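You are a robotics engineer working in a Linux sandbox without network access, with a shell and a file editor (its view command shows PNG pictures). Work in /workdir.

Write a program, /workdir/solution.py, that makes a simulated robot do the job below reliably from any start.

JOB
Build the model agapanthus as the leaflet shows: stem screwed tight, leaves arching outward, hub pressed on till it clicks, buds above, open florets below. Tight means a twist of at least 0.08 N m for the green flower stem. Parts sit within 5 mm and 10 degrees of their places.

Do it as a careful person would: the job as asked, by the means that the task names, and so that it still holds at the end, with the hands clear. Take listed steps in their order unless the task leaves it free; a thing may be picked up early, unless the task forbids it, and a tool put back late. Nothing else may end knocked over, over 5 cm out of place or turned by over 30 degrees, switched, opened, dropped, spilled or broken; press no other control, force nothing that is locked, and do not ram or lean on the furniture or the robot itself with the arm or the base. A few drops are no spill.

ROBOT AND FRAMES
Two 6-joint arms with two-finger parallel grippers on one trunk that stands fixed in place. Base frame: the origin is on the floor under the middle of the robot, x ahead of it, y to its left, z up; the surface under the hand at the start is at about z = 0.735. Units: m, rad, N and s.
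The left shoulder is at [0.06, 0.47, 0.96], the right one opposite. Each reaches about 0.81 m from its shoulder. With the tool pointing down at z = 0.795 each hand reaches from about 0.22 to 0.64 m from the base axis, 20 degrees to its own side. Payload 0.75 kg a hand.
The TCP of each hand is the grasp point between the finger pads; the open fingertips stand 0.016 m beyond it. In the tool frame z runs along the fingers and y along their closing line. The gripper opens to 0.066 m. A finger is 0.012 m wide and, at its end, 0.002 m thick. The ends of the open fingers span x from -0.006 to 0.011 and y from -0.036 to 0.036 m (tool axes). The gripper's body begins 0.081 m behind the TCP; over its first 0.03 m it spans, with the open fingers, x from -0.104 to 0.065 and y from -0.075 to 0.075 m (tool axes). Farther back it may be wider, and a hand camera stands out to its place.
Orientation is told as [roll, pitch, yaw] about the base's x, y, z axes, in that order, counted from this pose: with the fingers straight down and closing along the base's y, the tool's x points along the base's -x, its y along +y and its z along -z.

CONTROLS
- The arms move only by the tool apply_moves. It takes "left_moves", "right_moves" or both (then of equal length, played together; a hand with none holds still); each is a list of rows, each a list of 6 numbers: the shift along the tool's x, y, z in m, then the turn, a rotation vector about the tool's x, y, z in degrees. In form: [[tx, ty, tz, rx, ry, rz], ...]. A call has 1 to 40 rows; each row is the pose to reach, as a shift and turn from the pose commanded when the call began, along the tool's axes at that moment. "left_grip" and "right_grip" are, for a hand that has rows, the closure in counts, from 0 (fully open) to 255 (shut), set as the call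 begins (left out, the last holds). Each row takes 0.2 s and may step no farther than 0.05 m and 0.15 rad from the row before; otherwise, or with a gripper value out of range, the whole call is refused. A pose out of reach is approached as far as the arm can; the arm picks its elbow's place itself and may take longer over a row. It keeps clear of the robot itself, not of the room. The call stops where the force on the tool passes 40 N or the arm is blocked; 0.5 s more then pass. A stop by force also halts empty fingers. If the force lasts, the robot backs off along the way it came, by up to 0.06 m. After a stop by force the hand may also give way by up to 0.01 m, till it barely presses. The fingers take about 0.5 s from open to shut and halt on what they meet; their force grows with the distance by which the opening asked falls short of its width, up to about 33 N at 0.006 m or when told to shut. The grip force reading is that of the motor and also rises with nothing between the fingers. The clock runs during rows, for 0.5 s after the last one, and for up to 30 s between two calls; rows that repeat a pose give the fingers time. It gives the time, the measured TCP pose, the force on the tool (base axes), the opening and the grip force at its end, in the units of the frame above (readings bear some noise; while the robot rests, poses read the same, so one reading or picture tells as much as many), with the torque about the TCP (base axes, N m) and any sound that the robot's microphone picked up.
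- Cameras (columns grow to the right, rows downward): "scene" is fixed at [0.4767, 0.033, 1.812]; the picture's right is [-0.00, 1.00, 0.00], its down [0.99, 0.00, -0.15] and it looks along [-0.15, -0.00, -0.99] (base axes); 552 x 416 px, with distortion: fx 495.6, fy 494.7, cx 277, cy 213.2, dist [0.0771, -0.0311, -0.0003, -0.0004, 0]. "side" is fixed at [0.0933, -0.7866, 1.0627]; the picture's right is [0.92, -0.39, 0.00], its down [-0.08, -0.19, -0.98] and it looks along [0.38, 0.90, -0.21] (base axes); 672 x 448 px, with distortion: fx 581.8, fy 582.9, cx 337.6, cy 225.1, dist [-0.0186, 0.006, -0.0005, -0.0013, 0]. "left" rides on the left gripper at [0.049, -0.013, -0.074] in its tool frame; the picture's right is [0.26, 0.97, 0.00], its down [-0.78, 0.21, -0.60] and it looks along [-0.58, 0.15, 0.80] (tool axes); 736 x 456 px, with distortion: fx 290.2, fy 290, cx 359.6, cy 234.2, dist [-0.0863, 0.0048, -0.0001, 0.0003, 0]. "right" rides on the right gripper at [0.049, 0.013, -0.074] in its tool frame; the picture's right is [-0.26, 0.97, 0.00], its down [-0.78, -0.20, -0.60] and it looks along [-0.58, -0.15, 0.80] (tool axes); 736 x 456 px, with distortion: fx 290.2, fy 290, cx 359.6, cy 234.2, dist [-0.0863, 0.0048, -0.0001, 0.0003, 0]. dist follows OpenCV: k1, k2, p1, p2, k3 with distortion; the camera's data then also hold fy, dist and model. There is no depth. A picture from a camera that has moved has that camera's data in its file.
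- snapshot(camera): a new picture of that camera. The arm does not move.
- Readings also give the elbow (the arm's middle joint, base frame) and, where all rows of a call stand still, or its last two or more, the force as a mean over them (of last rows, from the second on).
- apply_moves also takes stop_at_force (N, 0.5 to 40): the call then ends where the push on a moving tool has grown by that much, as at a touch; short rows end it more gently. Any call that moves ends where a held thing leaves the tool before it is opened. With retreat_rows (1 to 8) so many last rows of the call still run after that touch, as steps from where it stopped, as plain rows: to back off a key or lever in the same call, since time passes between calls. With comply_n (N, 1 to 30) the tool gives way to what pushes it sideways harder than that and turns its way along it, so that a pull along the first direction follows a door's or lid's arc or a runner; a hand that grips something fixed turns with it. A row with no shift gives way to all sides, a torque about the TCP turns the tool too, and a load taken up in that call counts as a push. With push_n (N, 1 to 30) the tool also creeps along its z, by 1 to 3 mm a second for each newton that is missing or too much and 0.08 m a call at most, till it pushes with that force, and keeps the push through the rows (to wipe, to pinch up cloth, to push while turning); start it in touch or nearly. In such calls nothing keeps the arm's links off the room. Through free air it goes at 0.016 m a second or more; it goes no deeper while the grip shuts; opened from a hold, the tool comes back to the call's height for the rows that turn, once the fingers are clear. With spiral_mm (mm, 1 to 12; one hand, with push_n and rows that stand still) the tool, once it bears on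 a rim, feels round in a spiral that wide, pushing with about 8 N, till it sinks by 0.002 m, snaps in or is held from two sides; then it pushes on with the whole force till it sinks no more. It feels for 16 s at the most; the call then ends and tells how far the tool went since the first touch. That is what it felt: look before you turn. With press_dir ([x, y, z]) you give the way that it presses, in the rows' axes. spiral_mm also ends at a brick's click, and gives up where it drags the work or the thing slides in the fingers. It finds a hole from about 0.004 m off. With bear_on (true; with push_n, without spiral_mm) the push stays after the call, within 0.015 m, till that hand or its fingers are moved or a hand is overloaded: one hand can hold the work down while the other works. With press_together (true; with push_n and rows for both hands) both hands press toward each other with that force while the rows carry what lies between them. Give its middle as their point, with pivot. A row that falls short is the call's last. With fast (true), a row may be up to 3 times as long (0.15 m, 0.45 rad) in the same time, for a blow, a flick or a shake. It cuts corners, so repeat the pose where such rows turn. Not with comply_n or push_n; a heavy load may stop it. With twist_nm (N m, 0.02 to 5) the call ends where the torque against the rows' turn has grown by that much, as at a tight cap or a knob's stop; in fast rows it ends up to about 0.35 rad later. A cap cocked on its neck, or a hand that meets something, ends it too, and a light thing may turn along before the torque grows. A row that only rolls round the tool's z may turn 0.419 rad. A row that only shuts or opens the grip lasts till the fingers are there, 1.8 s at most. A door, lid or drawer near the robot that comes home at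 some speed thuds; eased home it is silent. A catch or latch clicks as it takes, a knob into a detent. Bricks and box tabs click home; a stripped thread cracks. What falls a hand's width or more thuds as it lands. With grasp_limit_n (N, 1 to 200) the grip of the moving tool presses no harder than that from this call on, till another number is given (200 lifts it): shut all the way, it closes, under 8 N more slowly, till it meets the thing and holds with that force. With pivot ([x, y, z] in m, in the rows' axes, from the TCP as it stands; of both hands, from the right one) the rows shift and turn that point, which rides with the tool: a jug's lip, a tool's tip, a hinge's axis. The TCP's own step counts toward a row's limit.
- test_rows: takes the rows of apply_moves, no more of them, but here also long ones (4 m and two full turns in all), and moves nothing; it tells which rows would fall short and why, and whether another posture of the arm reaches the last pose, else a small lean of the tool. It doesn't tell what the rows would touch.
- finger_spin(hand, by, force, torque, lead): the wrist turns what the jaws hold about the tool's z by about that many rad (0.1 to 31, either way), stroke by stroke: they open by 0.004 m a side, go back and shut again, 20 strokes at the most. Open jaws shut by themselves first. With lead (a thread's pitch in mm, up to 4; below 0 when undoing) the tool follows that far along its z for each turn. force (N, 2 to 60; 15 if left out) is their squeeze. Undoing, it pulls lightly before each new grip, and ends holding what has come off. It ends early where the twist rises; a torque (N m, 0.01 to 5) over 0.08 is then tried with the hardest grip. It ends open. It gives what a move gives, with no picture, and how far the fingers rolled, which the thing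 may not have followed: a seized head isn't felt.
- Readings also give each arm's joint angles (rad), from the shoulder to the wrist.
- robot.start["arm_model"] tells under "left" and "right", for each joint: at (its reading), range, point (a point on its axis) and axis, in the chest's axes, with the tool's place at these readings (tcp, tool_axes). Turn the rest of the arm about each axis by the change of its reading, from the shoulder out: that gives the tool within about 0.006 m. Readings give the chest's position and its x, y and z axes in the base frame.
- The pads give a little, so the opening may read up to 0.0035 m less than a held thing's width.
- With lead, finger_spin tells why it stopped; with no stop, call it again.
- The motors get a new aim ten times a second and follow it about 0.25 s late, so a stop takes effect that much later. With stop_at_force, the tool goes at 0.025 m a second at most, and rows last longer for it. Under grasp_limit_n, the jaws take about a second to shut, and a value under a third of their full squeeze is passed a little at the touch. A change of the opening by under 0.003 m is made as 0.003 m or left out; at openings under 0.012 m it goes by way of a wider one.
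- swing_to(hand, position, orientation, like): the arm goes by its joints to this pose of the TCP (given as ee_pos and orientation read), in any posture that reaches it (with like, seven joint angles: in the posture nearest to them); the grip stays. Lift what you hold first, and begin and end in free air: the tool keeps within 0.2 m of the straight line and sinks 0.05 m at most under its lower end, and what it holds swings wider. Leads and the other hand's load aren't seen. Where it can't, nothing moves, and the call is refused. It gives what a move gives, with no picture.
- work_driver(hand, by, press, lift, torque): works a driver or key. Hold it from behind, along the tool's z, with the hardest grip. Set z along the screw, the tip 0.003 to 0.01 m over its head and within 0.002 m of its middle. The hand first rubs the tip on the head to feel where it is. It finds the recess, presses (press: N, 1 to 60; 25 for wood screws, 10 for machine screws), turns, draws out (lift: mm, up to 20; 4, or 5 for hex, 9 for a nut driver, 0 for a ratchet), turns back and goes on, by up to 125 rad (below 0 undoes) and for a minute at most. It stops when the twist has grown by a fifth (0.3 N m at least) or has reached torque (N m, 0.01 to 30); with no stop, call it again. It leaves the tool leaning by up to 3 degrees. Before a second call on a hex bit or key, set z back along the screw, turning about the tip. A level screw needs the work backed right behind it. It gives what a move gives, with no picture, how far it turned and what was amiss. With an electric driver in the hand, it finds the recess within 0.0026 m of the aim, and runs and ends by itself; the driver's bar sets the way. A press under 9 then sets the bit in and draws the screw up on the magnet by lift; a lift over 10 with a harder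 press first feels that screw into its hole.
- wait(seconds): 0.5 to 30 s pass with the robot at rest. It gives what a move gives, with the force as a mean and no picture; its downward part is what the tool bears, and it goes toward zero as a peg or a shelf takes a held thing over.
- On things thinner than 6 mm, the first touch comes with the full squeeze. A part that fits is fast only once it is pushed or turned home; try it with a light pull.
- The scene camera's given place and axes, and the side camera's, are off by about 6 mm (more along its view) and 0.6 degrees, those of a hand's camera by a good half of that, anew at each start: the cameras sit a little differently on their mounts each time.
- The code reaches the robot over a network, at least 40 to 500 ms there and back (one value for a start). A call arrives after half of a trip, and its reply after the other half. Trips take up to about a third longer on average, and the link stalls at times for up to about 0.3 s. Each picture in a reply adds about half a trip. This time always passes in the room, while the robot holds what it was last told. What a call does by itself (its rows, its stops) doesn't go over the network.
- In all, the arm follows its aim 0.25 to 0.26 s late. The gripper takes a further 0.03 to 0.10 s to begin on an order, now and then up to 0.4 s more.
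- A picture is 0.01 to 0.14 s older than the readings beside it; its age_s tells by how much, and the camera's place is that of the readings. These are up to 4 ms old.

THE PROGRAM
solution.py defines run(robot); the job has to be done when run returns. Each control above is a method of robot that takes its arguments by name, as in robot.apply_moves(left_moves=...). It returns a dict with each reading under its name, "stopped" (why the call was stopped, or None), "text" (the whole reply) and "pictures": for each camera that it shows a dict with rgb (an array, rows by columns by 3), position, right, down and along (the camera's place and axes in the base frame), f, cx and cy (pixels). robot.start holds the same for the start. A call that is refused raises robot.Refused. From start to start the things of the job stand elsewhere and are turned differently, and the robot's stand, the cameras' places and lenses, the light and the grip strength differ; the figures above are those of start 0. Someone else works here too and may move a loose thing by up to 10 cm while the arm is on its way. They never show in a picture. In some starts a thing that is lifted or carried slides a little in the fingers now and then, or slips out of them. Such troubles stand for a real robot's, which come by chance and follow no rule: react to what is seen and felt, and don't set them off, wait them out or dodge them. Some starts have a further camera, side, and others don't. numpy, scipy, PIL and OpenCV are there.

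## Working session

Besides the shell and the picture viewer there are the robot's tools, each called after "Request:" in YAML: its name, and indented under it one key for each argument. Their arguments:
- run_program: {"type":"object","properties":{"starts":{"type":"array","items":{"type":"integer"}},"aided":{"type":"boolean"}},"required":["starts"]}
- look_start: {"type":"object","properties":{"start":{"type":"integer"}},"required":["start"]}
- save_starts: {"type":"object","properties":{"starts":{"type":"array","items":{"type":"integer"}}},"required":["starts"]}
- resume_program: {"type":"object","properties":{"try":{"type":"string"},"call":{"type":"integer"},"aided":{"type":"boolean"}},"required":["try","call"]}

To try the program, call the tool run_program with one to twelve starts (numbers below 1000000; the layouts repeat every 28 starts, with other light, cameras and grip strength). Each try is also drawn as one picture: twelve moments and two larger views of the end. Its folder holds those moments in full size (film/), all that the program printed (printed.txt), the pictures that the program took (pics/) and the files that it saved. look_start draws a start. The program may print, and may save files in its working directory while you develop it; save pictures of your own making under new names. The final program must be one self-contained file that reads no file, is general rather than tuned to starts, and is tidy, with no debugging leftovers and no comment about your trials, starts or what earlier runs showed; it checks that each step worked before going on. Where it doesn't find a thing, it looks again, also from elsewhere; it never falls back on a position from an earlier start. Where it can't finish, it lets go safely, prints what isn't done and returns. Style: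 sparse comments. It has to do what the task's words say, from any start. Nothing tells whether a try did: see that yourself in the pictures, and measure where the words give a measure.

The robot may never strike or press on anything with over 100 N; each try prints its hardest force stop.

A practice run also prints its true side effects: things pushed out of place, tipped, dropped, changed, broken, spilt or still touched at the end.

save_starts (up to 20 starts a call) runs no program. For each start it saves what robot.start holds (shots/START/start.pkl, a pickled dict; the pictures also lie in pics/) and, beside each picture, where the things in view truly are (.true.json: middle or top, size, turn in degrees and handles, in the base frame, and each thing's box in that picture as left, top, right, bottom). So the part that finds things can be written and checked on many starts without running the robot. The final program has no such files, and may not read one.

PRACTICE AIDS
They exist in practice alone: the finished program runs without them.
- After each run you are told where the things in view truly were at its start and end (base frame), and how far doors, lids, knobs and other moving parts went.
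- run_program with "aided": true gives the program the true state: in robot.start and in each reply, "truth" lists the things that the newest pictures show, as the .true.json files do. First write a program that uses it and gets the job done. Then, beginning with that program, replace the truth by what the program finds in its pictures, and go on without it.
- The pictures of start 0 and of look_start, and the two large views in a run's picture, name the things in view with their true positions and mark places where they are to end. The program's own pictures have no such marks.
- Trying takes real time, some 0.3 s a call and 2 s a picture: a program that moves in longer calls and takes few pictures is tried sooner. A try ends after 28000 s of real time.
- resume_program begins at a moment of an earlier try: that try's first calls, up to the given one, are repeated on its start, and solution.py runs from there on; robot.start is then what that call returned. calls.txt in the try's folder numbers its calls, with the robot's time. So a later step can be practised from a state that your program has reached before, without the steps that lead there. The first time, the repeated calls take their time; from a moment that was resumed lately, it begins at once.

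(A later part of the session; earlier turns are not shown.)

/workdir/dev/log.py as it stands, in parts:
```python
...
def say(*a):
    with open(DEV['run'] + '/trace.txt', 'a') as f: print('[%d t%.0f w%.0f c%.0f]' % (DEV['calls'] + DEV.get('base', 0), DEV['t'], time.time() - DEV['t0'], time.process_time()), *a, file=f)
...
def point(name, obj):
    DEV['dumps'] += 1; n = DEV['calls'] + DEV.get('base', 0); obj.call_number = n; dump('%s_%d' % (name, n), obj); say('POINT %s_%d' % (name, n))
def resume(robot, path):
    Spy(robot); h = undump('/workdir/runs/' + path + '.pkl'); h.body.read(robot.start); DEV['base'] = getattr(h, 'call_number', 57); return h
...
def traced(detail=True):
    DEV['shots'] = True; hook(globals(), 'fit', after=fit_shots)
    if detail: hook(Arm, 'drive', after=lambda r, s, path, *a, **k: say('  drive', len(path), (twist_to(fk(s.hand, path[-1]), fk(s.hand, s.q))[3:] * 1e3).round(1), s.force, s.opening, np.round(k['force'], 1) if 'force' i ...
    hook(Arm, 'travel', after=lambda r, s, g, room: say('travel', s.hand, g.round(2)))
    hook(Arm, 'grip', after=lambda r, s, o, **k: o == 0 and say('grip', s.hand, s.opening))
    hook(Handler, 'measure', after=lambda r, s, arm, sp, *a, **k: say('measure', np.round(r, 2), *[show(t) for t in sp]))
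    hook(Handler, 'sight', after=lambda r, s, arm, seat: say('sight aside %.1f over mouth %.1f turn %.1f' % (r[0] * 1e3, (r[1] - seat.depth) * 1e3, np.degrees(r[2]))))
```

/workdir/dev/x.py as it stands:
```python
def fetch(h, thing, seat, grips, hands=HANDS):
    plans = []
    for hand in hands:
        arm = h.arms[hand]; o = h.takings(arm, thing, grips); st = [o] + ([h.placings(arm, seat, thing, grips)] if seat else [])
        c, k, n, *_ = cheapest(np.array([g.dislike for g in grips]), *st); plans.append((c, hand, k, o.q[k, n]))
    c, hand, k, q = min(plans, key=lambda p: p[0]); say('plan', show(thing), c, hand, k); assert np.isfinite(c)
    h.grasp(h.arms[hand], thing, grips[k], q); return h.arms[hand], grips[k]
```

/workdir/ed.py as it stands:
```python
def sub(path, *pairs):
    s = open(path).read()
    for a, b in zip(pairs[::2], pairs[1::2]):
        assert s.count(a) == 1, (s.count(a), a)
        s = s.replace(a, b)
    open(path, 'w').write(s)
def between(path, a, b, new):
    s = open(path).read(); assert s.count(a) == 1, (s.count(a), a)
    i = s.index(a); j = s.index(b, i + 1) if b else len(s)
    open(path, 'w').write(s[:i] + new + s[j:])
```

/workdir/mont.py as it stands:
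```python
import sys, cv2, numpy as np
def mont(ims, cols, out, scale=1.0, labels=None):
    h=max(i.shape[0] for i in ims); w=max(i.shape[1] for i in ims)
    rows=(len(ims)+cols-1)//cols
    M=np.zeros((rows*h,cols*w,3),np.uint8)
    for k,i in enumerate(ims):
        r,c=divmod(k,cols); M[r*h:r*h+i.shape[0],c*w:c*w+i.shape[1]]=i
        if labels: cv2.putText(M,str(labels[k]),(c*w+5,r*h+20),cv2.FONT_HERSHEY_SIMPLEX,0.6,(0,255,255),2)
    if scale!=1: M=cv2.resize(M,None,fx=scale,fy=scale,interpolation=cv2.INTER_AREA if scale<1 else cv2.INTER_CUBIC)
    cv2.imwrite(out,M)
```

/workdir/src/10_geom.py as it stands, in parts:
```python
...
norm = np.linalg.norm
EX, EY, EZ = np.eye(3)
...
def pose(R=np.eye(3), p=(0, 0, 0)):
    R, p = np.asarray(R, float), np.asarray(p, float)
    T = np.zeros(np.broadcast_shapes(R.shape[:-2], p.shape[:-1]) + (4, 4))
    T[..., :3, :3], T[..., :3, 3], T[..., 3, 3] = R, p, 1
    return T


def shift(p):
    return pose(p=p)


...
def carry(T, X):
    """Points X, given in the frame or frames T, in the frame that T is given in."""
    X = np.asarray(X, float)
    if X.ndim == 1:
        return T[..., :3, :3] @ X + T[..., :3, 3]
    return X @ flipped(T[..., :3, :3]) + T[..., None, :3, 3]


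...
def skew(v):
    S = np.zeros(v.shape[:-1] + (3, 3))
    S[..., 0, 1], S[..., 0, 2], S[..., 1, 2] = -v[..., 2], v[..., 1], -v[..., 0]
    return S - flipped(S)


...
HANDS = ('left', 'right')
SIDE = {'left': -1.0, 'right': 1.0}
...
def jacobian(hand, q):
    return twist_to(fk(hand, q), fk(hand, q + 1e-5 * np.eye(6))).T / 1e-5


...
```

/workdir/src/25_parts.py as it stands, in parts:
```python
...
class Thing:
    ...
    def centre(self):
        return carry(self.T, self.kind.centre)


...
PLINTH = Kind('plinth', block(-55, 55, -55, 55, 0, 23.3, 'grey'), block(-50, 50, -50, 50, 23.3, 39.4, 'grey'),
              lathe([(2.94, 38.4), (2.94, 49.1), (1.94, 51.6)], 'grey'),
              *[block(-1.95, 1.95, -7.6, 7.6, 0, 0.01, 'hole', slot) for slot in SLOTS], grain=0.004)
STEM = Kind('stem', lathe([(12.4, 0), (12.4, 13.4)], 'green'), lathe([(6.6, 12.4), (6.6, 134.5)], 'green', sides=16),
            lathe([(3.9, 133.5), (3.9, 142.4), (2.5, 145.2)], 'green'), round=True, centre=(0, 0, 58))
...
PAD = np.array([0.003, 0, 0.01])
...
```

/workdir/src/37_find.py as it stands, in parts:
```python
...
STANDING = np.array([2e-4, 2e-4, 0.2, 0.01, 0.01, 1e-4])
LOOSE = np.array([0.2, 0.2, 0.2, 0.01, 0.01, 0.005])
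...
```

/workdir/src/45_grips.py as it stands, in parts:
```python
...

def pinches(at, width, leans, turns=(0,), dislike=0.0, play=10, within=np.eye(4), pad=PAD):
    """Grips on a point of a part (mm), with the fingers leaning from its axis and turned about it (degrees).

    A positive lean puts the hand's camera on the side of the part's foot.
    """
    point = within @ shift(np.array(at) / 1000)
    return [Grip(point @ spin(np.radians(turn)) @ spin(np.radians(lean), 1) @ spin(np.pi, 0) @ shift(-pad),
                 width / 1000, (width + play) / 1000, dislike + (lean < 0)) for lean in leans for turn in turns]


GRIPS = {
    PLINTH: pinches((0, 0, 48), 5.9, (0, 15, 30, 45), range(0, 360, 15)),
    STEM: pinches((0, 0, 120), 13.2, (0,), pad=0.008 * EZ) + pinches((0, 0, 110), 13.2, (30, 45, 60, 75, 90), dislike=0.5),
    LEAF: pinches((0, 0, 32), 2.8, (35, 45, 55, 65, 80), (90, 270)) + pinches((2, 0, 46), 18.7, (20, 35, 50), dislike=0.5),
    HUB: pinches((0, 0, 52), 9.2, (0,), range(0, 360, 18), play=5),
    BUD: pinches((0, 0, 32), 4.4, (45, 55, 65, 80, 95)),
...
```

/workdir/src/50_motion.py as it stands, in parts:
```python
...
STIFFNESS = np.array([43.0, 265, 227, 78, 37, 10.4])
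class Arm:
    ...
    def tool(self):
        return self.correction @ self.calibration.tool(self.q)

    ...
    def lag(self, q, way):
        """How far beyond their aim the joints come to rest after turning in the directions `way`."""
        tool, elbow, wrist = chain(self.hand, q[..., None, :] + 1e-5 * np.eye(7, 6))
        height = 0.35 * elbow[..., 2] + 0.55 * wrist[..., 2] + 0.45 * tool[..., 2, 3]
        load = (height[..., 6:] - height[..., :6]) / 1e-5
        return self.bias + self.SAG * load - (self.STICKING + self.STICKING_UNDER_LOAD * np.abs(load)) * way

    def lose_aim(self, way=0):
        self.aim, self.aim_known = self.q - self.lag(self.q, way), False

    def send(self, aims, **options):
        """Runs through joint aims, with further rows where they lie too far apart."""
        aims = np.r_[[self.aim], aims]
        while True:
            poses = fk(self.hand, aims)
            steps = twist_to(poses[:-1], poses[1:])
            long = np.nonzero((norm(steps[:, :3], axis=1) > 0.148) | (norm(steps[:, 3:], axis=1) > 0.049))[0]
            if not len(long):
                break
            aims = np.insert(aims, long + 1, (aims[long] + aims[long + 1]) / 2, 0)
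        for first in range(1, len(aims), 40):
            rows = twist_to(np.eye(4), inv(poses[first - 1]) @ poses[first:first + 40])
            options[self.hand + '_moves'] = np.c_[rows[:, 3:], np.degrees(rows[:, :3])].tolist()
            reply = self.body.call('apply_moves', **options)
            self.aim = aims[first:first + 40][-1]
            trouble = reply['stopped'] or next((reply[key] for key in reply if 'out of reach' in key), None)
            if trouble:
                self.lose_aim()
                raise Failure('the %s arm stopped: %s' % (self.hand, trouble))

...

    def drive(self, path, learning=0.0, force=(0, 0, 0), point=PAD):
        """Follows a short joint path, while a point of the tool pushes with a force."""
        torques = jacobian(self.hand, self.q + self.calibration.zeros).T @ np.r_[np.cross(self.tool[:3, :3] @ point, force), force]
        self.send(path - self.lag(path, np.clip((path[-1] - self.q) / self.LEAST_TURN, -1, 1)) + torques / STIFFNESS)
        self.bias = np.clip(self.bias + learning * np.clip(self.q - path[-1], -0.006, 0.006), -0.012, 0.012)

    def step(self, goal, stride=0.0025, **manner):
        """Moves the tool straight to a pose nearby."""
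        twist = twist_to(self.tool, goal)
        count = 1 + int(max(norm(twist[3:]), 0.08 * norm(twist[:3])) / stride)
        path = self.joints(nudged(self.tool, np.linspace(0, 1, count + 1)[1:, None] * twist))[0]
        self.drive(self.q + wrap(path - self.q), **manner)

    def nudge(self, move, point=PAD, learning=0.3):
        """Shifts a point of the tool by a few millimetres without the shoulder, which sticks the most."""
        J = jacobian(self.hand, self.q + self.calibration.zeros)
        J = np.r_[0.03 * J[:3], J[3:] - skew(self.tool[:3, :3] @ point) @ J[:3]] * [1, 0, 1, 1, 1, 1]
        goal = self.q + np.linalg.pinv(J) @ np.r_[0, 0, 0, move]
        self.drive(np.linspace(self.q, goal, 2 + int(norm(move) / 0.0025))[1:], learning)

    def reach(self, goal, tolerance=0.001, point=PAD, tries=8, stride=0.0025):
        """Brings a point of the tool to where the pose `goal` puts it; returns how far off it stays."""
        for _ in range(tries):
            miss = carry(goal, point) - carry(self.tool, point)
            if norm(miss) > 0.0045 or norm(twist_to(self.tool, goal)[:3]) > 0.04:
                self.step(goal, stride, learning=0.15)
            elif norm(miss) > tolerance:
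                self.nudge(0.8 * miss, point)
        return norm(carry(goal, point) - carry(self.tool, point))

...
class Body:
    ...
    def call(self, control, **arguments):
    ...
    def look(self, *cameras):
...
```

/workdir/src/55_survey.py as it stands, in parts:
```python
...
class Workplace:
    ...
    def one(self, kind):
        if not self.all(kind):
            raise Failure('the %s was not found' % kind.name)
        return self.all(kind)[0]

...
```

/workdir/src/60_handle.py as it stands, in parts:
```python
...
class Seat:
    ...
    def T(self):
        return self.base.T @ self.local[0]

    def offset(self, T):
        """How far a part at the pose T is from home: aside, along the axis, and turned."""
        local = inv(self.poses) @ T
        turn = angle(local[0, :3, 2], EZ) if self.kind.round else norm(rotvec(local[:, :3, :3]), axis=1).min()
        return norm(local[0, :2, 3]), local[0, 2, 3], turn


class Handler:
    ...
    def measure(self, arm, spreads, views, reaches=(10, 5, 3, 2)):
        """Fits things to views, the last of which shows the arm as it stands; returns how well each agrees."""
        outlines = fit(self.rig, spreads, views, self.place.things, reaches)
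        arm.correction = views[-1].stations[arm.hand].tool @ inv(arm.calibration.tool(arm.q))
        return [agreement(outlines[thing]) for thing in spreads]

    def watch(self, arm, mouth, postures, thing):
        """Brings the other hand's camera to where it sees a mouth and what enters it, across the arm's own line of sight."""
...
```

```bash
cd /workdir; cat dev/log.py dev/x.py dev/p2.py dev/p3.py build.py off.py last.py fits.py ed.py
```

```text
# ---- development only
import pickle, time, io, os, sys, traceback, zlib
np.set_printoptions(precision=4, suppress=True, linewidth=200)
DEV = dict(calls=0, t=0.0, t0=time.time(), pics={}, log=None, dumps=0, run=os.getcwd(), truth=None)
SHARED = {k: v for k, v in list(globals().items()) if isinstance(v, Kind)}
SHARED.update({k + '.mesh': v.mesh for k, v in list(SHARED.items())})
SHARED.update({k: v for k, v in list(globals().items()) if isinstance(v, type) and v.__module__ == Kind.__module__})
IDS = {id(v): k for k, v in SHARED.items()}
class Pk(pickle.Pickler):
    def persistent_id(s, o): return 'robot' if o is DEV.get('robot', s) else IDS.get(id(o))
class Un(pickle.Unpickler):
    def persistent_load(s, k): return DEV.get('robot') if k == 'robot' else SHARED[k]
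def say(*a):
    with open(DEV['run'] + '/trace.txt', 'a') as f: print('[%d t%.0f w%.0f c%.0f]' % (DEV['calls'] + DEV.get('base', 0), DEV['t'], time.time() - DEV['t0'], time.process_time()), *a, file=f)
def dump(name, obj):
    os.makedirs(DEV['run'] + '/d', exist_ok=True); b = io.BytesIO(); Pk(b).dump(obj)
    open(DEV['run'] + '/d/%s.pkl' % name, 'wb').write(b.getvalue())
def undump(path): return Un(open(path, 'rb')).load()
def _vget(s): return {k: v for k, v in vars(s).items() if k not in ('rgb', 'maps', 'free', 'robot', 'image')}
def _vset(s, d):
    import glob
    vars(s).update(d); s.maps = {}
    s.file = sorted(glob.glob('%s/pics/*_%s.png' % (s.run, s.name)), key=lambda f: int(f.split('/')[-1].split('_')[0]))[s.number]
    s.rgb = cv2.imread(s.file)[..., ::-1].copy()
View.__getstate__, View.__setstate__ = _vget, _vset
_vinit = View.__init__
def _vi(s, picture, name, *a): _vinit(s, picture, name, *a); s.number, s.run = picture.get('number', 0), DEV['run']
View.__init__ = _vi
class Spy:
    def __init__(s, robot):
        s.r, s.start, s.Refused = robot, robot.start, robot.Refused
        DEV['log'] = open('log.pkl', 'wb'); DEV['robot'] = s
        import glob
        for f in glob.glob('pics/*.png'): c = f.split('_')[-1][:-4]; DEV['pics'][c] = DEV['pics'].get(c, 0) + 1
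    def __getattr__(s, name):
        def f(**a):
            try: r = getattr(s.r, name)(**a)
            except s.Refused as e: say('REFUSED', name, e); raise
            DEV['calls'] += 1; DEV['t'] = r.get('t', DEV['t'])
            for c, p in (r.get('pictures') or {}).items(): p['number'] = DEV['pics'].get(c, 0); DEV['pics'][c] = p['number'] + 1
            if r.get('truth'): DEV['truth'] = r['truth']
            extra = {k: v for k, v in r.items() if v and k not in ('t', 'text', 'pictures', 'truth') and not k.startswith(('left_', 'right_', 'chest', 'left joints', 'right joints'))}
            if extra: say(name, extra)
            d = {k: v for k, v in r.items() if k != 'pictures'}; d.update(call=name, args=a, n=DEV['calls']); pickle.dump(d, DEV['log']); DEV['log'].flush()
            return r
        return f
def hook(owner, name, after=None, before=None):
    get, put = (owner.__getitem__, owner.__setitem__) if isinstance(owner, dict) else (lambda n: getattr(owner, n), lambda n, v: setattr(owner, n, v))
    old = get(name)
    def f(*a, **k):
        if before: before(*a, **k)
        r = old(*a, **k)
        if after: after(r, *a, **k)
        return r
    put(name, f)
def show(t): return '%s %s z%s yaw %.0f%s' % (t.kind.name, (t.T[:3, 3] * 1e3).round(1), t.T[:3, 2].round(2), np.degrees(heading(t.T)), ' in ' + t.holder if t.holder else '')
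def restore(robot, path):
    Spy(robot); w = undump('/workdir/runs/' + path + '.pkl'); b = w.body if hasattr(w, 'body') else w.place.body; b.read(robot.start); return w
def point(name, obj):
    DEV['dumps'] += 1; n = DEV['calls'] + DEV.get('base', 0); obj.call_number = n; dump('%s_%d' % (name, n), obj); say('POINT %s_%d' % (name, n))
def resume(robot, path):
    Spy(robot); h = undump('/workdir/runs/' + path + '.pkl'); h.body.read(robot.start); DEV['base'] = getattr(h, 'call_number', 57); return h
def overlay(view, lines, scale=2, pad=40):
    uv = np.concatenate([l.uv for l in lines if l.thing.kind is not PLINTH or len(lines) == 1] + [np.zeros((0, 2))])
    if not len(uv): uv = np.array([[0, 0], view.size])
    c = (uv.min(0) + uv.max(0)) / 2; r = max(np.ptp(uv, axis=0).max() / 2 + pad, 60); scale = 240 / r
    M = np.array([[scale, 0, 240 - scale * c[0]], [0, scale, 240 - scale * c[1]]])
    im = cv2.warpAffine(view.rgb[..., ::-1], M, (480, 480), flags=cv2.INTER_CUBIC)
    for l in lines:
        X, miss = l.misses()
        for p, m, s in zip(view.project(X) * scale + M[:, 2], miss, l.strength): cv2.circle(im, tuple(np.rint(np.clip(p, -1e4, 1e4) * 8).astype(int)), 6, (0, 255, 255) if abs(m) < 1.3 and s > 0.12 else (0, 0, 255), -1, cv2.LINE_AA, 3)
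    return im
def fit_shots(r, rig, spreads, views, *a, **k):
    if not DEV.get('shots'): return
    os.makedirs(DEV['run'] + '/f', exist_ok=True); n = DEV['calls'] + DEV.get('base', 0); DEV['shot'] = DEV.get('shot', 0) + 1
    cv2.imwrite(DEV['run'] + '/f/%04d_%03d.jpg' % (n, DEV['shot']), np.hstack([overlay(v, [l for t in r for l in r[t] if l.view is v]) for v in views[-2:]]))
def traced(detail=True):
    DEV['shots'] = True; hook(globals(), 'fit', after=fit_shots)
    if detail: hook(Arm, 'drive', after=lambda r, s, path, *a, **k: say('  drive', len(path), (twist_to(fk(s.hand, path[-1]), fk(s.hand, s.q))[3:] * 1e3).round(1), s.force, s.opening, np.round(k['force'], 1) if 'force' in k else ''))
    hook(Arm, 'travel', after=lambda r, s, g, room: say('travel', s.hand, g.round(2)))
    hook(Arm, 'grip', after=lambda r, s, o, **k: o == 0 and say('grip', s.hand, s.opening))
    hook(Handler, 'measure', after=lambda r, s, arm, sp, *a, **k: say('measure', np.round(r, 2), *[show(t) for t in sp]))
    hook(Handler, 'sight', after=lambda r, s, arm, seat: say('sight aside %.1f over mouth %.1f turn %.1f' % (r[0] * 1e3, (r[1] - seat.depth) * 1e3, np.degrees(r[2]))))
def fetch(h, thing, seat, grips, hands=HANDS):
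    plans = []
    for hand in hands:
        arm = h.arms[hand]; o = h.takings(arm, thing, grips); st = [o] + ([h.placings(arm, seat, thing, grips)] if seat else [])
        c, k, n, *_ = cheapest(np.array([g.dislike for g in grips]), *st); plans.append((c, hand, k, o.q[k, n]))
    c, hand, k, q = min(plans, key=lambda p: p[0]); say('plan', show(thing), c, hand, k); assert np.isfinite(c)
    h.grasp(h.arms[hand], thing, grips[k], q); return h.arms[hand], grips[k]
def run(robot):
    h = resume(robot, '015_start0/d/stood_126'); body = h.body; w = h.place; p = w.one(PLINTH); traced()
    seat = h.x[0]; s = w.one(STEM)
    arm, grip = fetch(h, s, None, GRIPS[STEM][:1]); side = SIDE[arm.hand]
    def roll(by, sink=0, **k):
        goal = arm.joints(shift(carry(s.T, (0.12 - sink) * EZ) - carry(arm.tool, 0.008 * EZ)) @ arm.tool)[0]; goal[5] = arm.q[5] + side * by
        arm.drive(np.linspace(arm.q, goal, 2 + int(abs(by) / 0.14))[1:], **k)
    tight = False
    for k in range(8):
        arm.grip(grip.opening); roll(-2.8 - side * arm.q[5]); arm.grip(0, grasp_limit_n=15)
        for j in range(4):
            roll(1.4, 0.0003 * (j + 1)); tw = arm.torque @ arm.tool[:3, 2]; say('twist', round(tw, 3), round(side * (arm.aim[5] - arm.q[5]) * 10.4, 3))
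            if abs(tw) > 0.14: tight = True; break
        h.measure(arm, {s: LOOSE, p: UPRIGHT}, body.look(arm.hand), (30, 15, 8, 4, 2)); say(np.round(seat.offset(s.T), 4))
        if tight: break
    r = body.call('wait', seconds=1); say('after', arm.torque)
    arm.grip(grip.opening); roll(-0.8 - side * arm.q[5]); arm.grip(0, grasp_limit_n=200); T = arm.tool
    for j in range(3): roll(0.2, force=5 * EZ); say('twist', arm.torque)
    h.measure(arm, {p: STANDING}, body.look(arm.hand), (4, 2))
    p.T = p.T @ spin(-0.6); h.measure(arm, {p: STANDING}, body.look(arm.hand), (30, 15, 8, 4, 2))
    arm.step(arm.tool); h.release(arm, grip.opening); point('screwed', h)
def run(robot):
    body = Body(Spy(robot)); R = []; rng = np.random.default_rng(int(robot.start['left_ee_pos'][0] * 1e4))
    for h, a in body.arms.items(): a.aim = PARKED.copy(); a.regain_aim()
    def go(goal, pace):
        a = body.arms['left']; n = 1 + int(np.abs((goal - a.aim) * LEVERS).sum() / pace); args = {}
        n = max(n, 1 + int(np.abs(goal - a.aim).sum() / 0.14))
        if n > 40: go((goal + a.aim) / 2, pace); return go(goal, pace)
        before = {h: a.q for h, a in body.arms.items()}
        for h, a in body.arms.items():
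            rows = twist_to(np.eye(4), inv(fk(h, a.aim)) @ fk(h, np.linspace(a.aim, goal, n + 1)[1:])); a.aim = goal
            args[h + '_moves'] = np.c_[rows[:, 3:], np.degrees(rows[:, :3])].tolist()
        r = body.call('apply_moves', **args)
        assert not r['stopped'] and not [k for k in r if 'reach' in k]
        R.append((pace, goal, before, {h: a.q for h, a in body.arms.items()}))
    for k in range(12):
        while True:
            q = rng.uniform([-.1, -.4, .6, -1.5, .3, -1], [0.1, 1.0, 2.5, 1.5, 1.7, 1]); T = fk('left', q)
            if 0.98 < T[2, 3] < 1.12 and 0.25 < T[0, 3] < 0.62 and T[1, 3] > 0.3 and T[2, 2] < -0.2 and chain('left', q)[2][0] < 0.55: break
        go(q, 0.04); d = rng.choice([-1, 1], 6) * [0.02, 0.04, 0.04, 0.03, 0.03, 0.03]; d[2] = -d[1]
        for s in (1, -1, 1, -1): go(q + s * d, 0.02)
    pickle.dump(R, open('R.pkl', 'wb'))
import sys, glob
files = sorted(glob.glob('/workdir/src/*.py')) + ['/workdir/dev/%s.py' % n for n in sys.argv[1:]]
open('/workdir/solution.py', 'w').write(''.join(open(f).read() for f in files))
compile(open('/workdir/solution.py').read(), 'solution.py', 'exec')
import glob, pickle, os, time
for f in sorted(glob.glob('src/*.py')): exec(compile(open(f).read(), f, 'exec'))
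from ld import load, pics, rgb as _rgb
from mont import mont
np.set_printoptions(precision=4, suppress=True, linewidth=200)
NOM = {'left': pose(rot([-0.54388, -0.41898, 1.26332]), [0.049, -0.013, -0.074]), 'right': pose(rot([-0.44805, -0.58337, 1.75938]), [0.049, 0.013, -0.074])}
def mkviews(run):
    L = load(run); rig = Rig(NOM); V = []; fixed = {}; cache = {}
    for p in pics(L):
        r = p['reading']; st = {}
        for h in HANDS:
            if (id(r), h) not in cache: cache[id(r), h] = Station((0.001, 0.0003), calibration=rig.arms[h], q=read_joints(r, h))
            st[h] = cache[id(r), h]
        if p['name'] not in HANDS: st[p['name']] = fixed.setdefault(p['name'], Station((0.012, 0.008), given_pose(p)))
        v = View(dict(p, rgb=_rgb(p)), p['name'], st, {h: r[h + '_opening'] for h in HANDS}); v.tag = p['tag']; v.file = p['file']; v.truth = p['truth']
        V.append(v)
    return L, rig, V
def ortho(v, T, xr, yr, res=0.0005):
    g = grid(np.arange(*yr, res), np.arange(*xr, res)); X = carry(T, np.c_[g[:, 1], g[:, 0], 0 * g[:, 0]])
    uv = v.project(X).reshape(len(np.arange(*yr, res)), -1, 2).astype(np.float32)
    return cv2.remap(v.rgb, uv, None, cv2.INTER_CUBIC)[..., ::-1], cv2.remap(v.free, uv, None, cv2.INTER_NEAREST)
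def calviews(run):
    L,rig,V=mkviews(run)
    HV=[v for v in V if v.name in HANDS]
    rig.mean,rig.certainty,dev,pts=pickle.load(open(f'runs/{run}/cal.pkl','rb'))
    for h,e in zip(HANDS,rig.mean.reshape(2,18)):
        rig.arms[h].set(e.copy())
        m=np.percentile([cv2.cvtColor(v.rgb,cv2.COLOR_RGB2GRAY) for v in HV if v.name==h],75,axis=0)
        for v in HV:
            if v.name==h: v.free=cv2.erode((m>75).astype(np.uint8),np.ones((5,5)))
    for v,d in zip(HV,dev): v.station.deviation=d
    for v in V:
        for s in v.stations.values(): s.refresh()
    return L,rig,V,pts
def mosaic(V,T,xr,yr,res,near=8,gridstep=0.01):
    c=carry(T,[np.mean(xr),np.mean(yr),0])
    O=[(norm(v.T[:3,3]-c)/max(0.05,abs(unit(v.T[:3,3]-c)@T[:3,2])),ortho(v,T,xr,yr,res)) for v in V]
    O=sorted([o for o in O if o[1][1].mean()>0.6],key=lambda o:o[0])[:near]
    A=np.array([np.where(m[...,None]>0,i,np.nan) for _,(i,m) in O])
    im=np.nan_to_num(np.nanmedian(A,0)).astype(np.uint8).copy()
    ticks(im,xr,yr,res,gridstep)
    return im
def ticks(im,xr,yr,res,gs):
    for x in np.arange(np.ceil(xr[0]/gs),xr[1]/gs):
        for y in np.arange(np.ceil(yr[0]/gs),yr[1]/gs):
            cv2.circle(im,(int(round((x*gs-xr[0])/res)),int(round((y*gs-yr[0])/res))),3 if x==0 and y==0 else 2 if x%5==0 and y%5==0 else 1,(0,0,255),-1)
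def calls(run):
    f=open(f'runs/{run}/log.pkl','rb'); L=[]
    while True:
        try: L.append(pickle.load(f))
        except EOFError: return L
exec(compile(open('dev/log.py').read(), 'dev/log.py', 'exec'))
def state(p): return undump('runs/' + p + '.pkl')
import sys, glob, cv2
from mont import mont
fs = sorted(glob.glob('runs/%s*/pics/*.png' % sys.argv[1]), key=lambda f: int(f.split('/')[-1].split('_')[0]))
fs = eval('fs[%s]' % sys.argv[2]) if ':' in sys.argv[2] else [fs[i] for i in eval('[%s]' % sys.argv[2])]
mont([cv2.imread(f) for f in fs], 3 if len(fs) > 4 else 2, 'v/a.png', 0.66 if len(fs) > 4 else 1, [f.split('/')[-1] for f in fs])
import sys, glob, cv2, numpy as np
from mont import mont
fs = sorted(glob.glob('runs/%s*/f/*.jpg' % sys.argv[1]) if '_' not in sys.argv[1] else glob.glob('runs/%s/f/*.jpg' % sys.argv[1]))
fs = eval('fs[%s]' % sys.argv[2]) if ':' in sys.argv[2] else [f for f in fs if int(f.split('/')[-1][:4]) in eval('[%s]' % sys.argv[2])]
ims, labels = [], []
for f in fs:
    im = cv2.imread(f)
    for k in range(im.shape[1] // 480): ims.append(im[:, 480 * k:480 * k + 480]); labels.append(f.split('/')[-1][:4])
mont(ims, min(len(ims), 4), 'v/a.png', 1 if len(ims) < 4 else 0.75, labels)
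def sub(path, *pairs):
    s = open(path).read()
    for a, b in zip(pairs[::2], pairs[1::2]):
        assert s.count(a) == 1, (s.count(a), a)
        s = s.replace(a, b)
    open(path, 'w').write(s)
def between(path, a, b, new):
    s = open(path).read(); assert s.count(a) == 1, (s.count(a), a)
    i = s.index(a); j = s.index(b, i + 1) if b else len(s)
    open(path, 'w').write(s[:i] + new + s[j:])
```

View /workdir/start0/pics/000_scene.png

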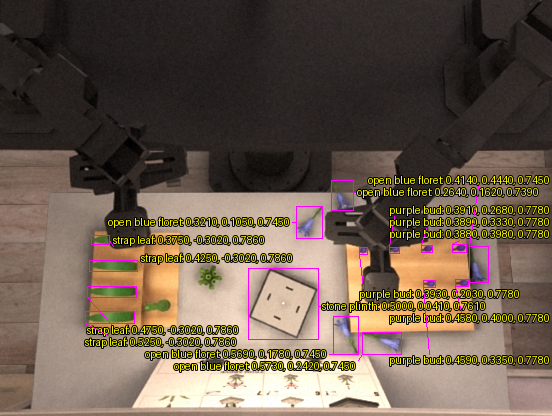

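View /workdir/start0/pics/000_side.png

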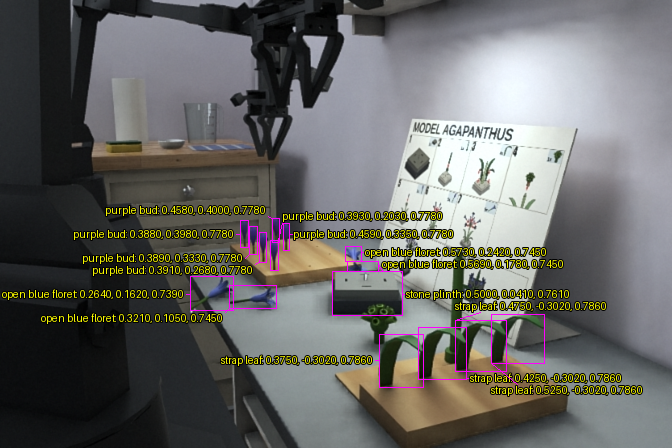

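```bash
cd /workdir; cat runs/017_start0/trace.txt | cut -c1-200; cat runs/016_start0/trace.txt | cut -c1-260 | tail -50; python last.py 017 -6:
```

```text
[126 t0 w0 c1] plan stem [402.8  25.3 780.3] z[-0.    0.01  1.  ] yaw 8 0.7511721032001009 left 0
[127 t199 w4 c1] travel right [-0.15 -0.35  1.75  0.    1.35  0.  ]
[129 t207 w10 c2] travel left [0.91 0.83 0.66 0.   1.66 0.04]
[130 t207 w11 c2] measure [0.94] stem [402.7  26.1 780.1] z[0. 0. 1.] yaw 8
[131 t209 w12 c2]   drive 5 [-0.4 -1.   0.7] [ 6.1 -8.7  1.1] 0.0233 
[132 t210 w12 c2]   drive 1 [-0.3  0.1 -0.2] [-1.6  2.1 -1.9] 0.0233 
[133 t210 w13 c2] measure [0.96] stem [402.8  26.1 779.9] z[0. 0. 1.] yaw 8
[134 t212 w15 c2]   drive 8 [-1.1  0.   0.8] [ 5.7 -7.3  0.6] 0.0233 
[135 t213 w15 c2]   drive 1 [-0.5  1.2 -2.9] [-0.6  2.7 -1.4] 0.0233 
[136 t214 w16 c2]   drive 1 [-0.6  1.  -2. ] [-2.4  3.5 -2.3] 0.0233 
[137 t214 w16 c2]   drive 1 [-0.1 -0.1  2.1] [-3.   3.8 -1.9] 0.0233 
[138 t215 w17 c2] grip left 0.0118
[140 t221 w22 c2]   drive 20 [ 0.4  1.1 -1.7] [ 3.1 -4.1 -0.3] 0.0237 
[141 t223 w23 c2] grip left 0.0122
[142 t226 w27 c2]   drive 10 [-1.   0.3 -1.4] [-6.2  7.7 -0.3] 0.0122 
[142 t226 w27 c2] twist -0.019 0.092
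[143 t228 w30 c2]   drive 10 [-0.7  0.4 -1.2] [-3.3  3.2  2. ] 0.0122 
[143 t228 w30 c2] twist -0.042 0.058
[144 t231 w33 c2]   drive 10 [-0.6  0.2 -1.1] [-5.7  5.7 -0.6] 0.0122 
[144 t231 w33 c2] twist -0.028 0.109
[145 t234 w36 c2]   drive 10 [-0.5  0.2 -1.3] [ 0.2 -0.6  5.4] 0.0122 
[145 t234 w36 c2] twist -0.012 0.058
[146 t234 w37 c2] measure [0.95 0.86] stem [402.9  25.2 779.5] z[-0.  0.  1.] yaw 8 plinth [403.   25.5 736.2] z[-0.  0.  1.] yaw 68
[146 t234 w37 c2] [0.0004 0.0039 0.0028]
[148 t244 w43 c2]   drive 40 [ 0.2 -0.5 -3.4] [-2.4  2.7 -0.6] 0.0229 
[149 t245 w44 c2] grip left 0.0122
[150 t248 w47 c2]   drive 10 [-0.3  0.7  1.8] [ -4.9   5.1 -12. ] 0.0122 
[150 t248 w47 c2] twist 0.002 0.099
[151 t251 w50 c2]   drive 10 [3.4 2.2 1.8] [-5.   9.   5.2] 0.0122 
[151 t251 w50 c2] twist -0.049 0.052
[152 t253 w53 c2]   drive 10 [1.6 3.2 1. ] [ 4.  -2.9  1.9] 0.0122 
[152 t253 w53 c2] twist -0.031 0.07
[153 t256 w57 c2]   drive 10 [1.5 1.8 1. ] [-2.3  4.3  1.5] 0.0122 
[153 t256 w57 c2] twist -0.003 0.098
[154 t256 w57 c2] measure [0.94 0.97] stem [403.   26.6 778.9] z[-0.  0.  1.] yaw 9 plinth [403.1  26.7 735.7] z[-0.  0.  1.] yaw 66
[154 t256 w57 c2] [0.0001 0.0038 0.0035]
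[157 t267 w65 c2]   drive 40 [-0.3 -1.5  4.9] [-1.2  2.1 -1.3] 0.0233 
[158 t268 w66 c2] grip left 0.0122
[159 t271 w69 c2]   drive 10 [-1.9 -0.3  5.3] [-1.1 -0.2  1.6] 0.0122 
[159 t271 w69 c2] twist -0.029 0.13
[160 t273 w72 c2]   drive 10 [-0.1  1.5  2.6] [-2.3  2.1  9.5] 0.0122 
[160 t273 w72 c2] twist 0.001 0.051
[161 t276 w75 c2]   drive 10 [1.5 1.  2.8] [-2.1  5.9  6.9] 0.0122 
[161 t276 w75 c2] twist 0.002 0.076
[162 t278 w78 c2]   drive 10 [0.4 0.9 2.8] [-1.7  3.5 -0.2] 0.0122 
[162 t278 w78 c2] twist -0.01 0.093
[163 t278 w79 c2] measure [0.92 0.98] stem [402.8  26.8 778. ] z[-0.01  0.01  1.  ] yaw 9 plinth [403.   27.  735.5] z[-0. -0.  1.] yaw 66
[163 t278 w79 c2] [0.0001 0.0032 0.0073]
[166 t289 w86 c2]   drive 40 [-0.9 -1.  -0.1] [ 1.9 -2.2 -1. ] 0.0229 
[167 t291 w87 c2] grip left 0.0122
[168 t293 w91 c2]   drive 10 [-0.   0.3  0.5] [ 3.7 -4.6  6.3] 0.0122 
[168 t293 w91 c2] twist -0.019 0.086
[169 t296 w94 c2]   drive 10 [0.6 0.7 0.1] [ 1.6 -1.4  8.1] 0.0122 
[169 t296 w94 c2] twist -0.058 0.074
[170 t299 w97 c2]   drive 10 [0.8 0.7 0.1] [-1.2  2.5  1. ] 0.0122 
[170 t299 w97 c2] twist -0.019 0.076
[171 t301 w100 c2]   drive 10 [0.7 0.7 0.2] [-1.   3.   1.3] 0.0122 
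[171 t301 w100 c2] twist -0.051 0.093
[172 t301 w101 c2] measure [0.93 0.98] stem [403.1  26.7 777.1] z[-0.  0.  1.] yaw 9 plinth [403.3  26.9 735.2] z[-0.01 -0.    1.  ] yaw 66
[172 t301 w101 c2] [0.0001 0.0025 0.0077]
[175 t312 w108 c2]   drive 40 [ 0.6 -2.1  0.2] [-0.2  0.8  0.8] 0.0233 
[176 t313 w110 c2] grip left 0.0118
[177 t316 w113 c2]   drive 10 [-2.8 -1.3  0.4] [ 2.3 -5.   1.3] 0.0115 
[177 t316 w113 c2] twist -0.079 0.107
[178 t318 w117 c2]   drive 10 [3.9 4.2 1.1] [-5.2 11.4  0.5] 0.0115 
[178 t318 w117 c2] twist -0.01 0.039
[179 t322 w121 c2]   drive 10 [8.5 5.4 0.7] [ 1.4  6.4 -0.8] 0.0111 
[179 t322 w121 c2] twist -0.048 0.129
[180 t324 w124 c2] apply_moves {'stopped': 'stopped in row 10 (left hand): the held thing left the tool; the commanded pose is now the measured one', 'stopped in row 10 (left hand)': 'the held thing l
[126 t0 w41 c1] plan stem [402.8  25.3 780.3] z[-0.    0.01  1.  ] yaw 8 0.7511721032001009 left 0
[127 t199 w44 c1] travel right [-0.15 -0.35  1.75  0.    1.35  0.  ]
[129 t207 w50 c2] travel left [0.91 0.83 0.66 0.   1.66 0.04]
[130 t207 w51 c2] measure [0.93] stem [402.3  25.9 780.1] z[0. 0. 1.] yaw 8
[131 t209 w53 c2]   drive 5 [ 0.7  0.2 -0. ] [ 6.8 -7.9  0.9] 0.0233 
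[132 t209 w53 c2] measure [0.96] stem [402.5  26.  779.9] z[0. 0. 1.] yaw 8
[133 t211 w55 c2]   drive 8 [ 0.4 -1.7  6.8] [ 2.9 -2.9  1.3] 0.0233 
[134 t213 w56 c2]   drive 4 [-0.2  0.8 -2.3] [ 2.  -3.8  0.9] 0.0233 
[135 t214 w56 c2]   drive 1 [ 0.1 -0.   0.8] [ 4.8 -5.4  0.8] 0.0233 
[136 t214 w57 c2] grip left 0.0118
[136 t214 w57 c2] POINT gripped_136
[137 t230 w72 c2] finger_spin {'fingers rolled': 3.002, 'strokes': 3}
[138 t230 w73 c2] measure [0.95 0.81] stem [402.7  25.9 779.3] z[ 0. -0.  1.] yaw 8 plinth [402.8  25.7 736.1] z[-0.  0.  1.] yaw 69
[138 t230 w73 c2] [0.     0.0038 0.0064] [ 0.9   0.81  0.81  0.02  1.52 -0.87] 0.02 [-3.1  4.1 -1.5] [-0.05 -0.11  0.  ] [-0.0006 -0.0005  0.0082]
[139 t247 w88 c2] finger_spin {'fingers rolled': 3.002, 'strokes': 3}
[140 t247 w89 c2] measure [0.95 0.94] stem [402.1  25.7 779.3] z[-0.01  0.    1.  ] yaw 8 plinth [402.   25.5 736.1] z[-0.  0.  1.] yaw 68
[140 t247 w89 c2] [0.0001 0.0038 0.0064] [ 0.9   0.83  0.8   0.03  1.53 -1.77] 0.0211 [-0.4  0.  -1. ] [ 0.08  0.05 -0.02] [-0.0028  0.0003  0.0035]
[141 t283 w119 c2] finger_spin {'stopped': 'the arm has no room for the strokes', 'fingers rolled': 2.164, 'strokes': 5}
[142 t283 w121 c2] measure [0.96 0.96] stem [401.   24.9 779.9] z[-0.    0.01  1.  ] yaw 8 plinth [400.9  24.8 736. ] z[-0.  0.  1.] yaw 67
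[142 t283 w121 c2] [0.0002 0.0044 0.0032] [ 0.91  0.83  0.81  0.02  1.52 -2.62] 0.0118 [ 1.9 -2.5  0.8] [0.23 0.04 0.05] [-0.     -0.0004  0.0005]
[143 t320 w152 c2] finger_spin {'stopped': 'the arm has no room for the strokes', 'fingers rolled': 2.653, 'strokes': 5}
[144 t320 w153 c2] measure [0.95 0.96] stem [400.9  25.  779.2] z[-0.  0.  1.] yaw 8 plinth [400.8  24.9 736.1] z[-0.  0.  1.] yaw 67
[144 t320 w153 c2] [0.0001 0.0037 0.0047] [ 0.91  0.83  0.8   0.02  1.52 -2.61] 0.0122 [-0.5 -0.4  0.2] [ 0.07 -0.02  0.03] [-0.0003 -0.0003 -0.0026]
[145 t343 w174 c2] finger_spin {'fingers rolled': 3.002, 'strokes': 3}
[146 t343 w175 c2] measure [0.95 0.96] stem [400.6  25.2 778.7] z[-0.  0.  1.] yaw 8 plinth [400.5  25.  736. ] z[-0.  0.  1.] yaw 67
[146 t343 w175 c2] [0.0001 0.0033 0.0048] [ 0.91  0.84  0.81  0.02  1.52 -2.46] 0.02 [ 1.5 -2.4  0. ] [0.13 0.04 0.  ] [-0.0006 -0.0003 -0.0032]
[147 t397 w217 c2] finger_spin {'fingers rolled': 3.002, 'strokes': 5}
[148 t397 w218 c2] measure [0.96 0.95] stem [400.6  24.8 778.4] z[-0.  0.  1.] yaw 8 plinth [400.4  24.6 735.9] z[0. 0. 1.] yaw 67
[148 t397 w218 c2] [0.0002 0.0031 0.0037] [ 0.91  0.84  0.79  0.02  1.53 -2.31] 0.0411 [ 2.2 -4.2  0.5] [ 0.09  0.07 -0.01] [-0.0011 -0.0001 -0.0016]
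[149 t420 w238 c2] finger_spin {'fingers rolled': 3.002, 'strokes': 3}
[150 t420 w239 c2] measure [0.95 0.96] stem [400.6  25.  777.3] z[-0.01  0.    1.  ] yaw 8 plinth [400.5  24.9 735.8] z[0. 0. 1.] yaw 67
[150 t420 w239 c2] [0.0002 0.0021 0.0066] [ 0.91  0.84  0.78  0.02  1.54 -2.17] 0.02 [ 3.2 -4.   0.7] [0.07 0.06 0.04] [-0.001  -0.0003  0.0004]
[151 t444 w259 c2] finger_spin {'fingers rolled': 3.002, 'strokes': 3}
[152 t444 w260 c3] measure [0.94 0.96] stem [400.5  25.2 776.7] z[-0.01  0.    1.  ] yaw 8 plinth [400.3  25.1 735.9] z[0. 0. 1.] yaw 67
[152 t444 w260 c3] [0.0001 0.0014 0.0064] [ 0.91  0.85  0.76  0.03  1.56 -2.01] 0.02 [-1.3  2.2 -2.3] [-0.07  0.01  0.06] [-0.0007 -0.0007  0.0065]
[153 t487 w293 c3] finger_spin {'fingers rolled': 3.002, 'strokes': 4}
[154 t487 w294 c3] measure [0.94 0.96] stem [400.5  25.1 776.2] z[-0.01  0.    1.  ] yaw 8 plinth [400.5  25.  735.8] z[0. 0. 1.] yaw 67
[154 t487 w294 c3] [0.     0.001  0.0082] [ 0.91  0.85  0.74  0.03  1.59 -2.4 ] 0.04 [ 0.2 -0.3 -1. ] [ 0.04 -0.02  0.01] [-0.0017 -0.0003  0.0126]
[155 t513 w315 c3] finger_spin {'stopped': 'the arm has no room for the strokes', 'fingers rolled': 0.07, 'strokes': 3}
[156 t513 w316 c3] measure [0.93 0.97] stem [400.4  25.  776.8] z[-0.  0.  1.] yaw 8 plinth [400.3  25.  735.8] z[0. 0. 1.] yaw 67
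[156 t513 w316 c3] [0.0001 0.0016 0.0039] [ 0.91  0.85  0.74  0.02  1.59 -2.59] 0.0118 [0.3 0.  0.1] [ 0.12 -0.03 -0.01] [-0.0002 -0.0005  0.0097]
[158 t517 w318 c3]   drive 10 [-0.2  2.  -2.8] [-5.8  7.  -1.7] 0.0237 
[158 t517 w318 c3] POINT screwed_158
[158 t517 w318 c3] plan leaf [ 376.7 -270.7  740.2] z[ 0. -0.  1.] yaw -90 inf left 0
```

```bash
cd /workdir; cat > /tmp/e.py <<'EOF'
from ed import *
between('src/50_motion.py', "    def lose_aim(self", "    def send(", '''    def lose_aim(self):
        self.aim, self.aim_known = self.q - np.clip(0, self.lag(self.q, 1), self.lag(self.q, -1)), False

''')
between('src/50_motion.py', "    def drive(self", "    def step(", '''    def drive(self, path, learning=0.0, force=(0, 0, 0), point=PAD, **options):
        """Follows a short joint path, while a point of the tool pushes with a force."""
        torques = jacobian(self.hand, self.q + self.calibration.zeros).T @ np.r_[np.cross(self.tool[:3, :3] @ point, force), force]
        way = np.clip(np.diff(np.r_[[self.q], path], axis=0) * len(path) / self.LEAST_TURN, -1, 1)
        self.send(path - self.lag(path, way) + torques / STIFFNESS, **options)
        self.bias = np.clip(self.bias + learning * np.clip(self.q - path[-1], -0.006, 0.006), -0.012, 0.012)

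''')
between('src/50_motion.py', "    def nudge(self", "    def reach(", '''    def turns_for(self, moves, point, joints):
        """Small turns of some of the joints that shift a point of the tool."""
        J = jacobian(self.hand, self.q + self.calibration.zeros)
        J = np.r_[0.03 * J[:3], J[3:] - skew(self.tool[:3, :3] @ point) @ J[:3]] * joints
        return moves @ np.linalg.pinv(J)[:, 3:].T

    def nudge(self, move, point=PAD, learning=0.3):
        """Shifts a point of the tool by a few millimetres without the shoulder, which sticks the most."""
        goal = self.q + self.turns_for(move, point, [1, 0, 1, 1, 1, 1])
        self.drive(np.linspace(self.q, goal, 2 + int(norm(move) / 0.0025))[1:], learning)

    def roll(self, by, centre, **manner):
        """Turns the upright hand about its pads, which stay over a centre."""
        path = self.q + np.linspace(0, SIDE[self.hand] * by, 2 + int(abs(by) / 0.14))[1:, None] * np.eye(6)[5]
        misses = centre - carry(self.correction @ self.calibration.tool(path), PAD)
        self.drive(path + self.turns_for(misses * [1, 1, 0], PAD, [1, 0, 0, 1, 1, 0]), **manner)

''')
sub('src/45_grips.py', "pinches((0, 0, 120), 13.2, (0,), pad=0.008 * EZ)", "pinches((0, 0, 120), 13.2, (0,))", ", within=np.eye(4), pad=PAD)", ", within=np.eye(4))", "shift(-pad)", "shift(-PAD)")
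EOF
python /tmp/e.py 2>&1 || (cp /tmp/e.py e_.py; python e_.py)
cat > dev/p2.py <<'EOF'
def run(robot):
    h = resume(robot, '015_start0/d/stood_126'); body = h.body; w = h.place; p = w.one(PLINTH); traced()
    seat = h.x[0]; s = w.one(STEM)
    arm, grip = fetch(h, s, None, GRIPS[STEM][:1]); side = SIDE[arm.hand]
    h.watch(arm, seat.T @ shift(0.01 * EZ), arm.q[None], s)
    tight = False
    for k in range(7):
        arm.grip(grip.opening); arm.roll(-2.8 - side * arm.q[5], p.T[:3, 3]); arm.reach(pose(arm.tool[:3, :3], carry(s.T, 0.12 * EZ)) @ shift(-PAD), 0.0015); arm.grip(0)
        c = carry(arm.tool, PAD)
        for j in range(4):
            arm.roll(1.4, c, force=-1.0 * EZ); tw = arm.torque @ arm.tool[:3, 2]; say('twist', round(tw, 3), round(side * (arm.aim[5] - arm.q[5]) * 10.4, 3), ((carry(arm.tool, PAD) - c) * 1e3).round(1))
            if abs(tw) > 0.16: tight = True; break
        h.measure(arm, {s: LOOSE, p: STANDING}, body.look(*HANDS), (30, 15, 8, 4, 2)); say(np.round(seat.offset(s.T), 4))
        point('stroke', h)
        if tight: break
    r = body.call('wait', seconds=1); say('after', arm.torque)
EOF
python build.py log x p2
```

```text
(no output)
```

Request:
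resume_program:
  try: "015_start0"
  call: 126
  aided: true

```text
start 0: the program ran to its end; ended at 336 s after 61 calls; force stops 0; side effects: model stem is still touched; picture: runs/018_start0/film.png
truly, at the start (base frame, m): stone plinth middle [0.5, 0.041, 0.761], turned -113.0 degrees; strap leaf middle [0.375, -0.302, 0.786], turned -90.0 degrees; strap leaf middle [0.425, -0.302, 0.786], turned -90.0 degrees; strap leaf middle [0.475, -0.302, 0.786], turned -90.0 degrees; strap leaf middle [0.525, -0.302, 0.786], turned -90.0 degrees; purple bud middle [0.388, 0.398, 0.778], turned -88.0 degrees; purple bud middle [0.389, 0.333, 0.778], turned -88.0 degrees; purple bud middle [0.391, 0.268, 0.778], turned -88.0 degrees; purple bud middle [0.393, 0.203, 0.778], turned -88.0 degrees; purple bud middle [0.458, 0.4, 0.778], turned -88.0 degrees; purple bud middle [0.459, 0.335, 0.778], turned -88.0 degrees; open blue floret middle [0.321, 0.105, 0.745], turned 54.0 degrees; open blue floret middle [0.264, 0.162, 0.739], turned 114.0 degrees; open blue floret middle [0.414, 0.444, 0.745], turned 82.0 degrees; open blue floret middle [0.569, 0.178, 0.745], turned -66.0 degrees; open blue floret middle [0.573, 0.242, 0.745], turned 173.0 degrees
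truly, at the end (base frame, m): stone plinth middle [0.397, 0.027, 0.761], turned -120.0 degrees; strap leaf middle [0.375, -0.302, 0.786], turned -90.0 degrees; strap leaf middle [0.425, -0.302, 0.786], turned -90.0 degrees; strap leaf middle [0.475, -0.302, 0.786], turned -90.0 degrees; strap leaf middle [0.525, -0.302, 0.786], turned -90.0 degrees; purple bud middle [0.388, 0.398, 0.778], turned -88.0 degrees; purple bud middle [0.389, 0.333, 0.778], turned -88.0 degrees; purple bud middle [0.391, 0.268, 0.778], turned -88.0 degrees; purple bud middle [0.393, 0.203, 0.778], turned -88.0 degrees; purple bud middle [0.458, 0.4, 0.778], turned -88.0 degrees; purple bud middle [0.459, 0.335, 0.778], turned -88.0 degrees; open blue floret middle [0.321, 0.105, 0.745], turned 54.0 degrees; open blue floret middle [0.264, 0.162, 0.739], turned 114.0 degrees; open blue floret middle [0.414, 0.444, 0.745], turned 82.0 degrees; open blue floret middle [0.569, 0.178, 0.745], turned -66.0 degrees; open blue floret middle [0.573, 0.242, 0.745], turned 173.0 degrees
```

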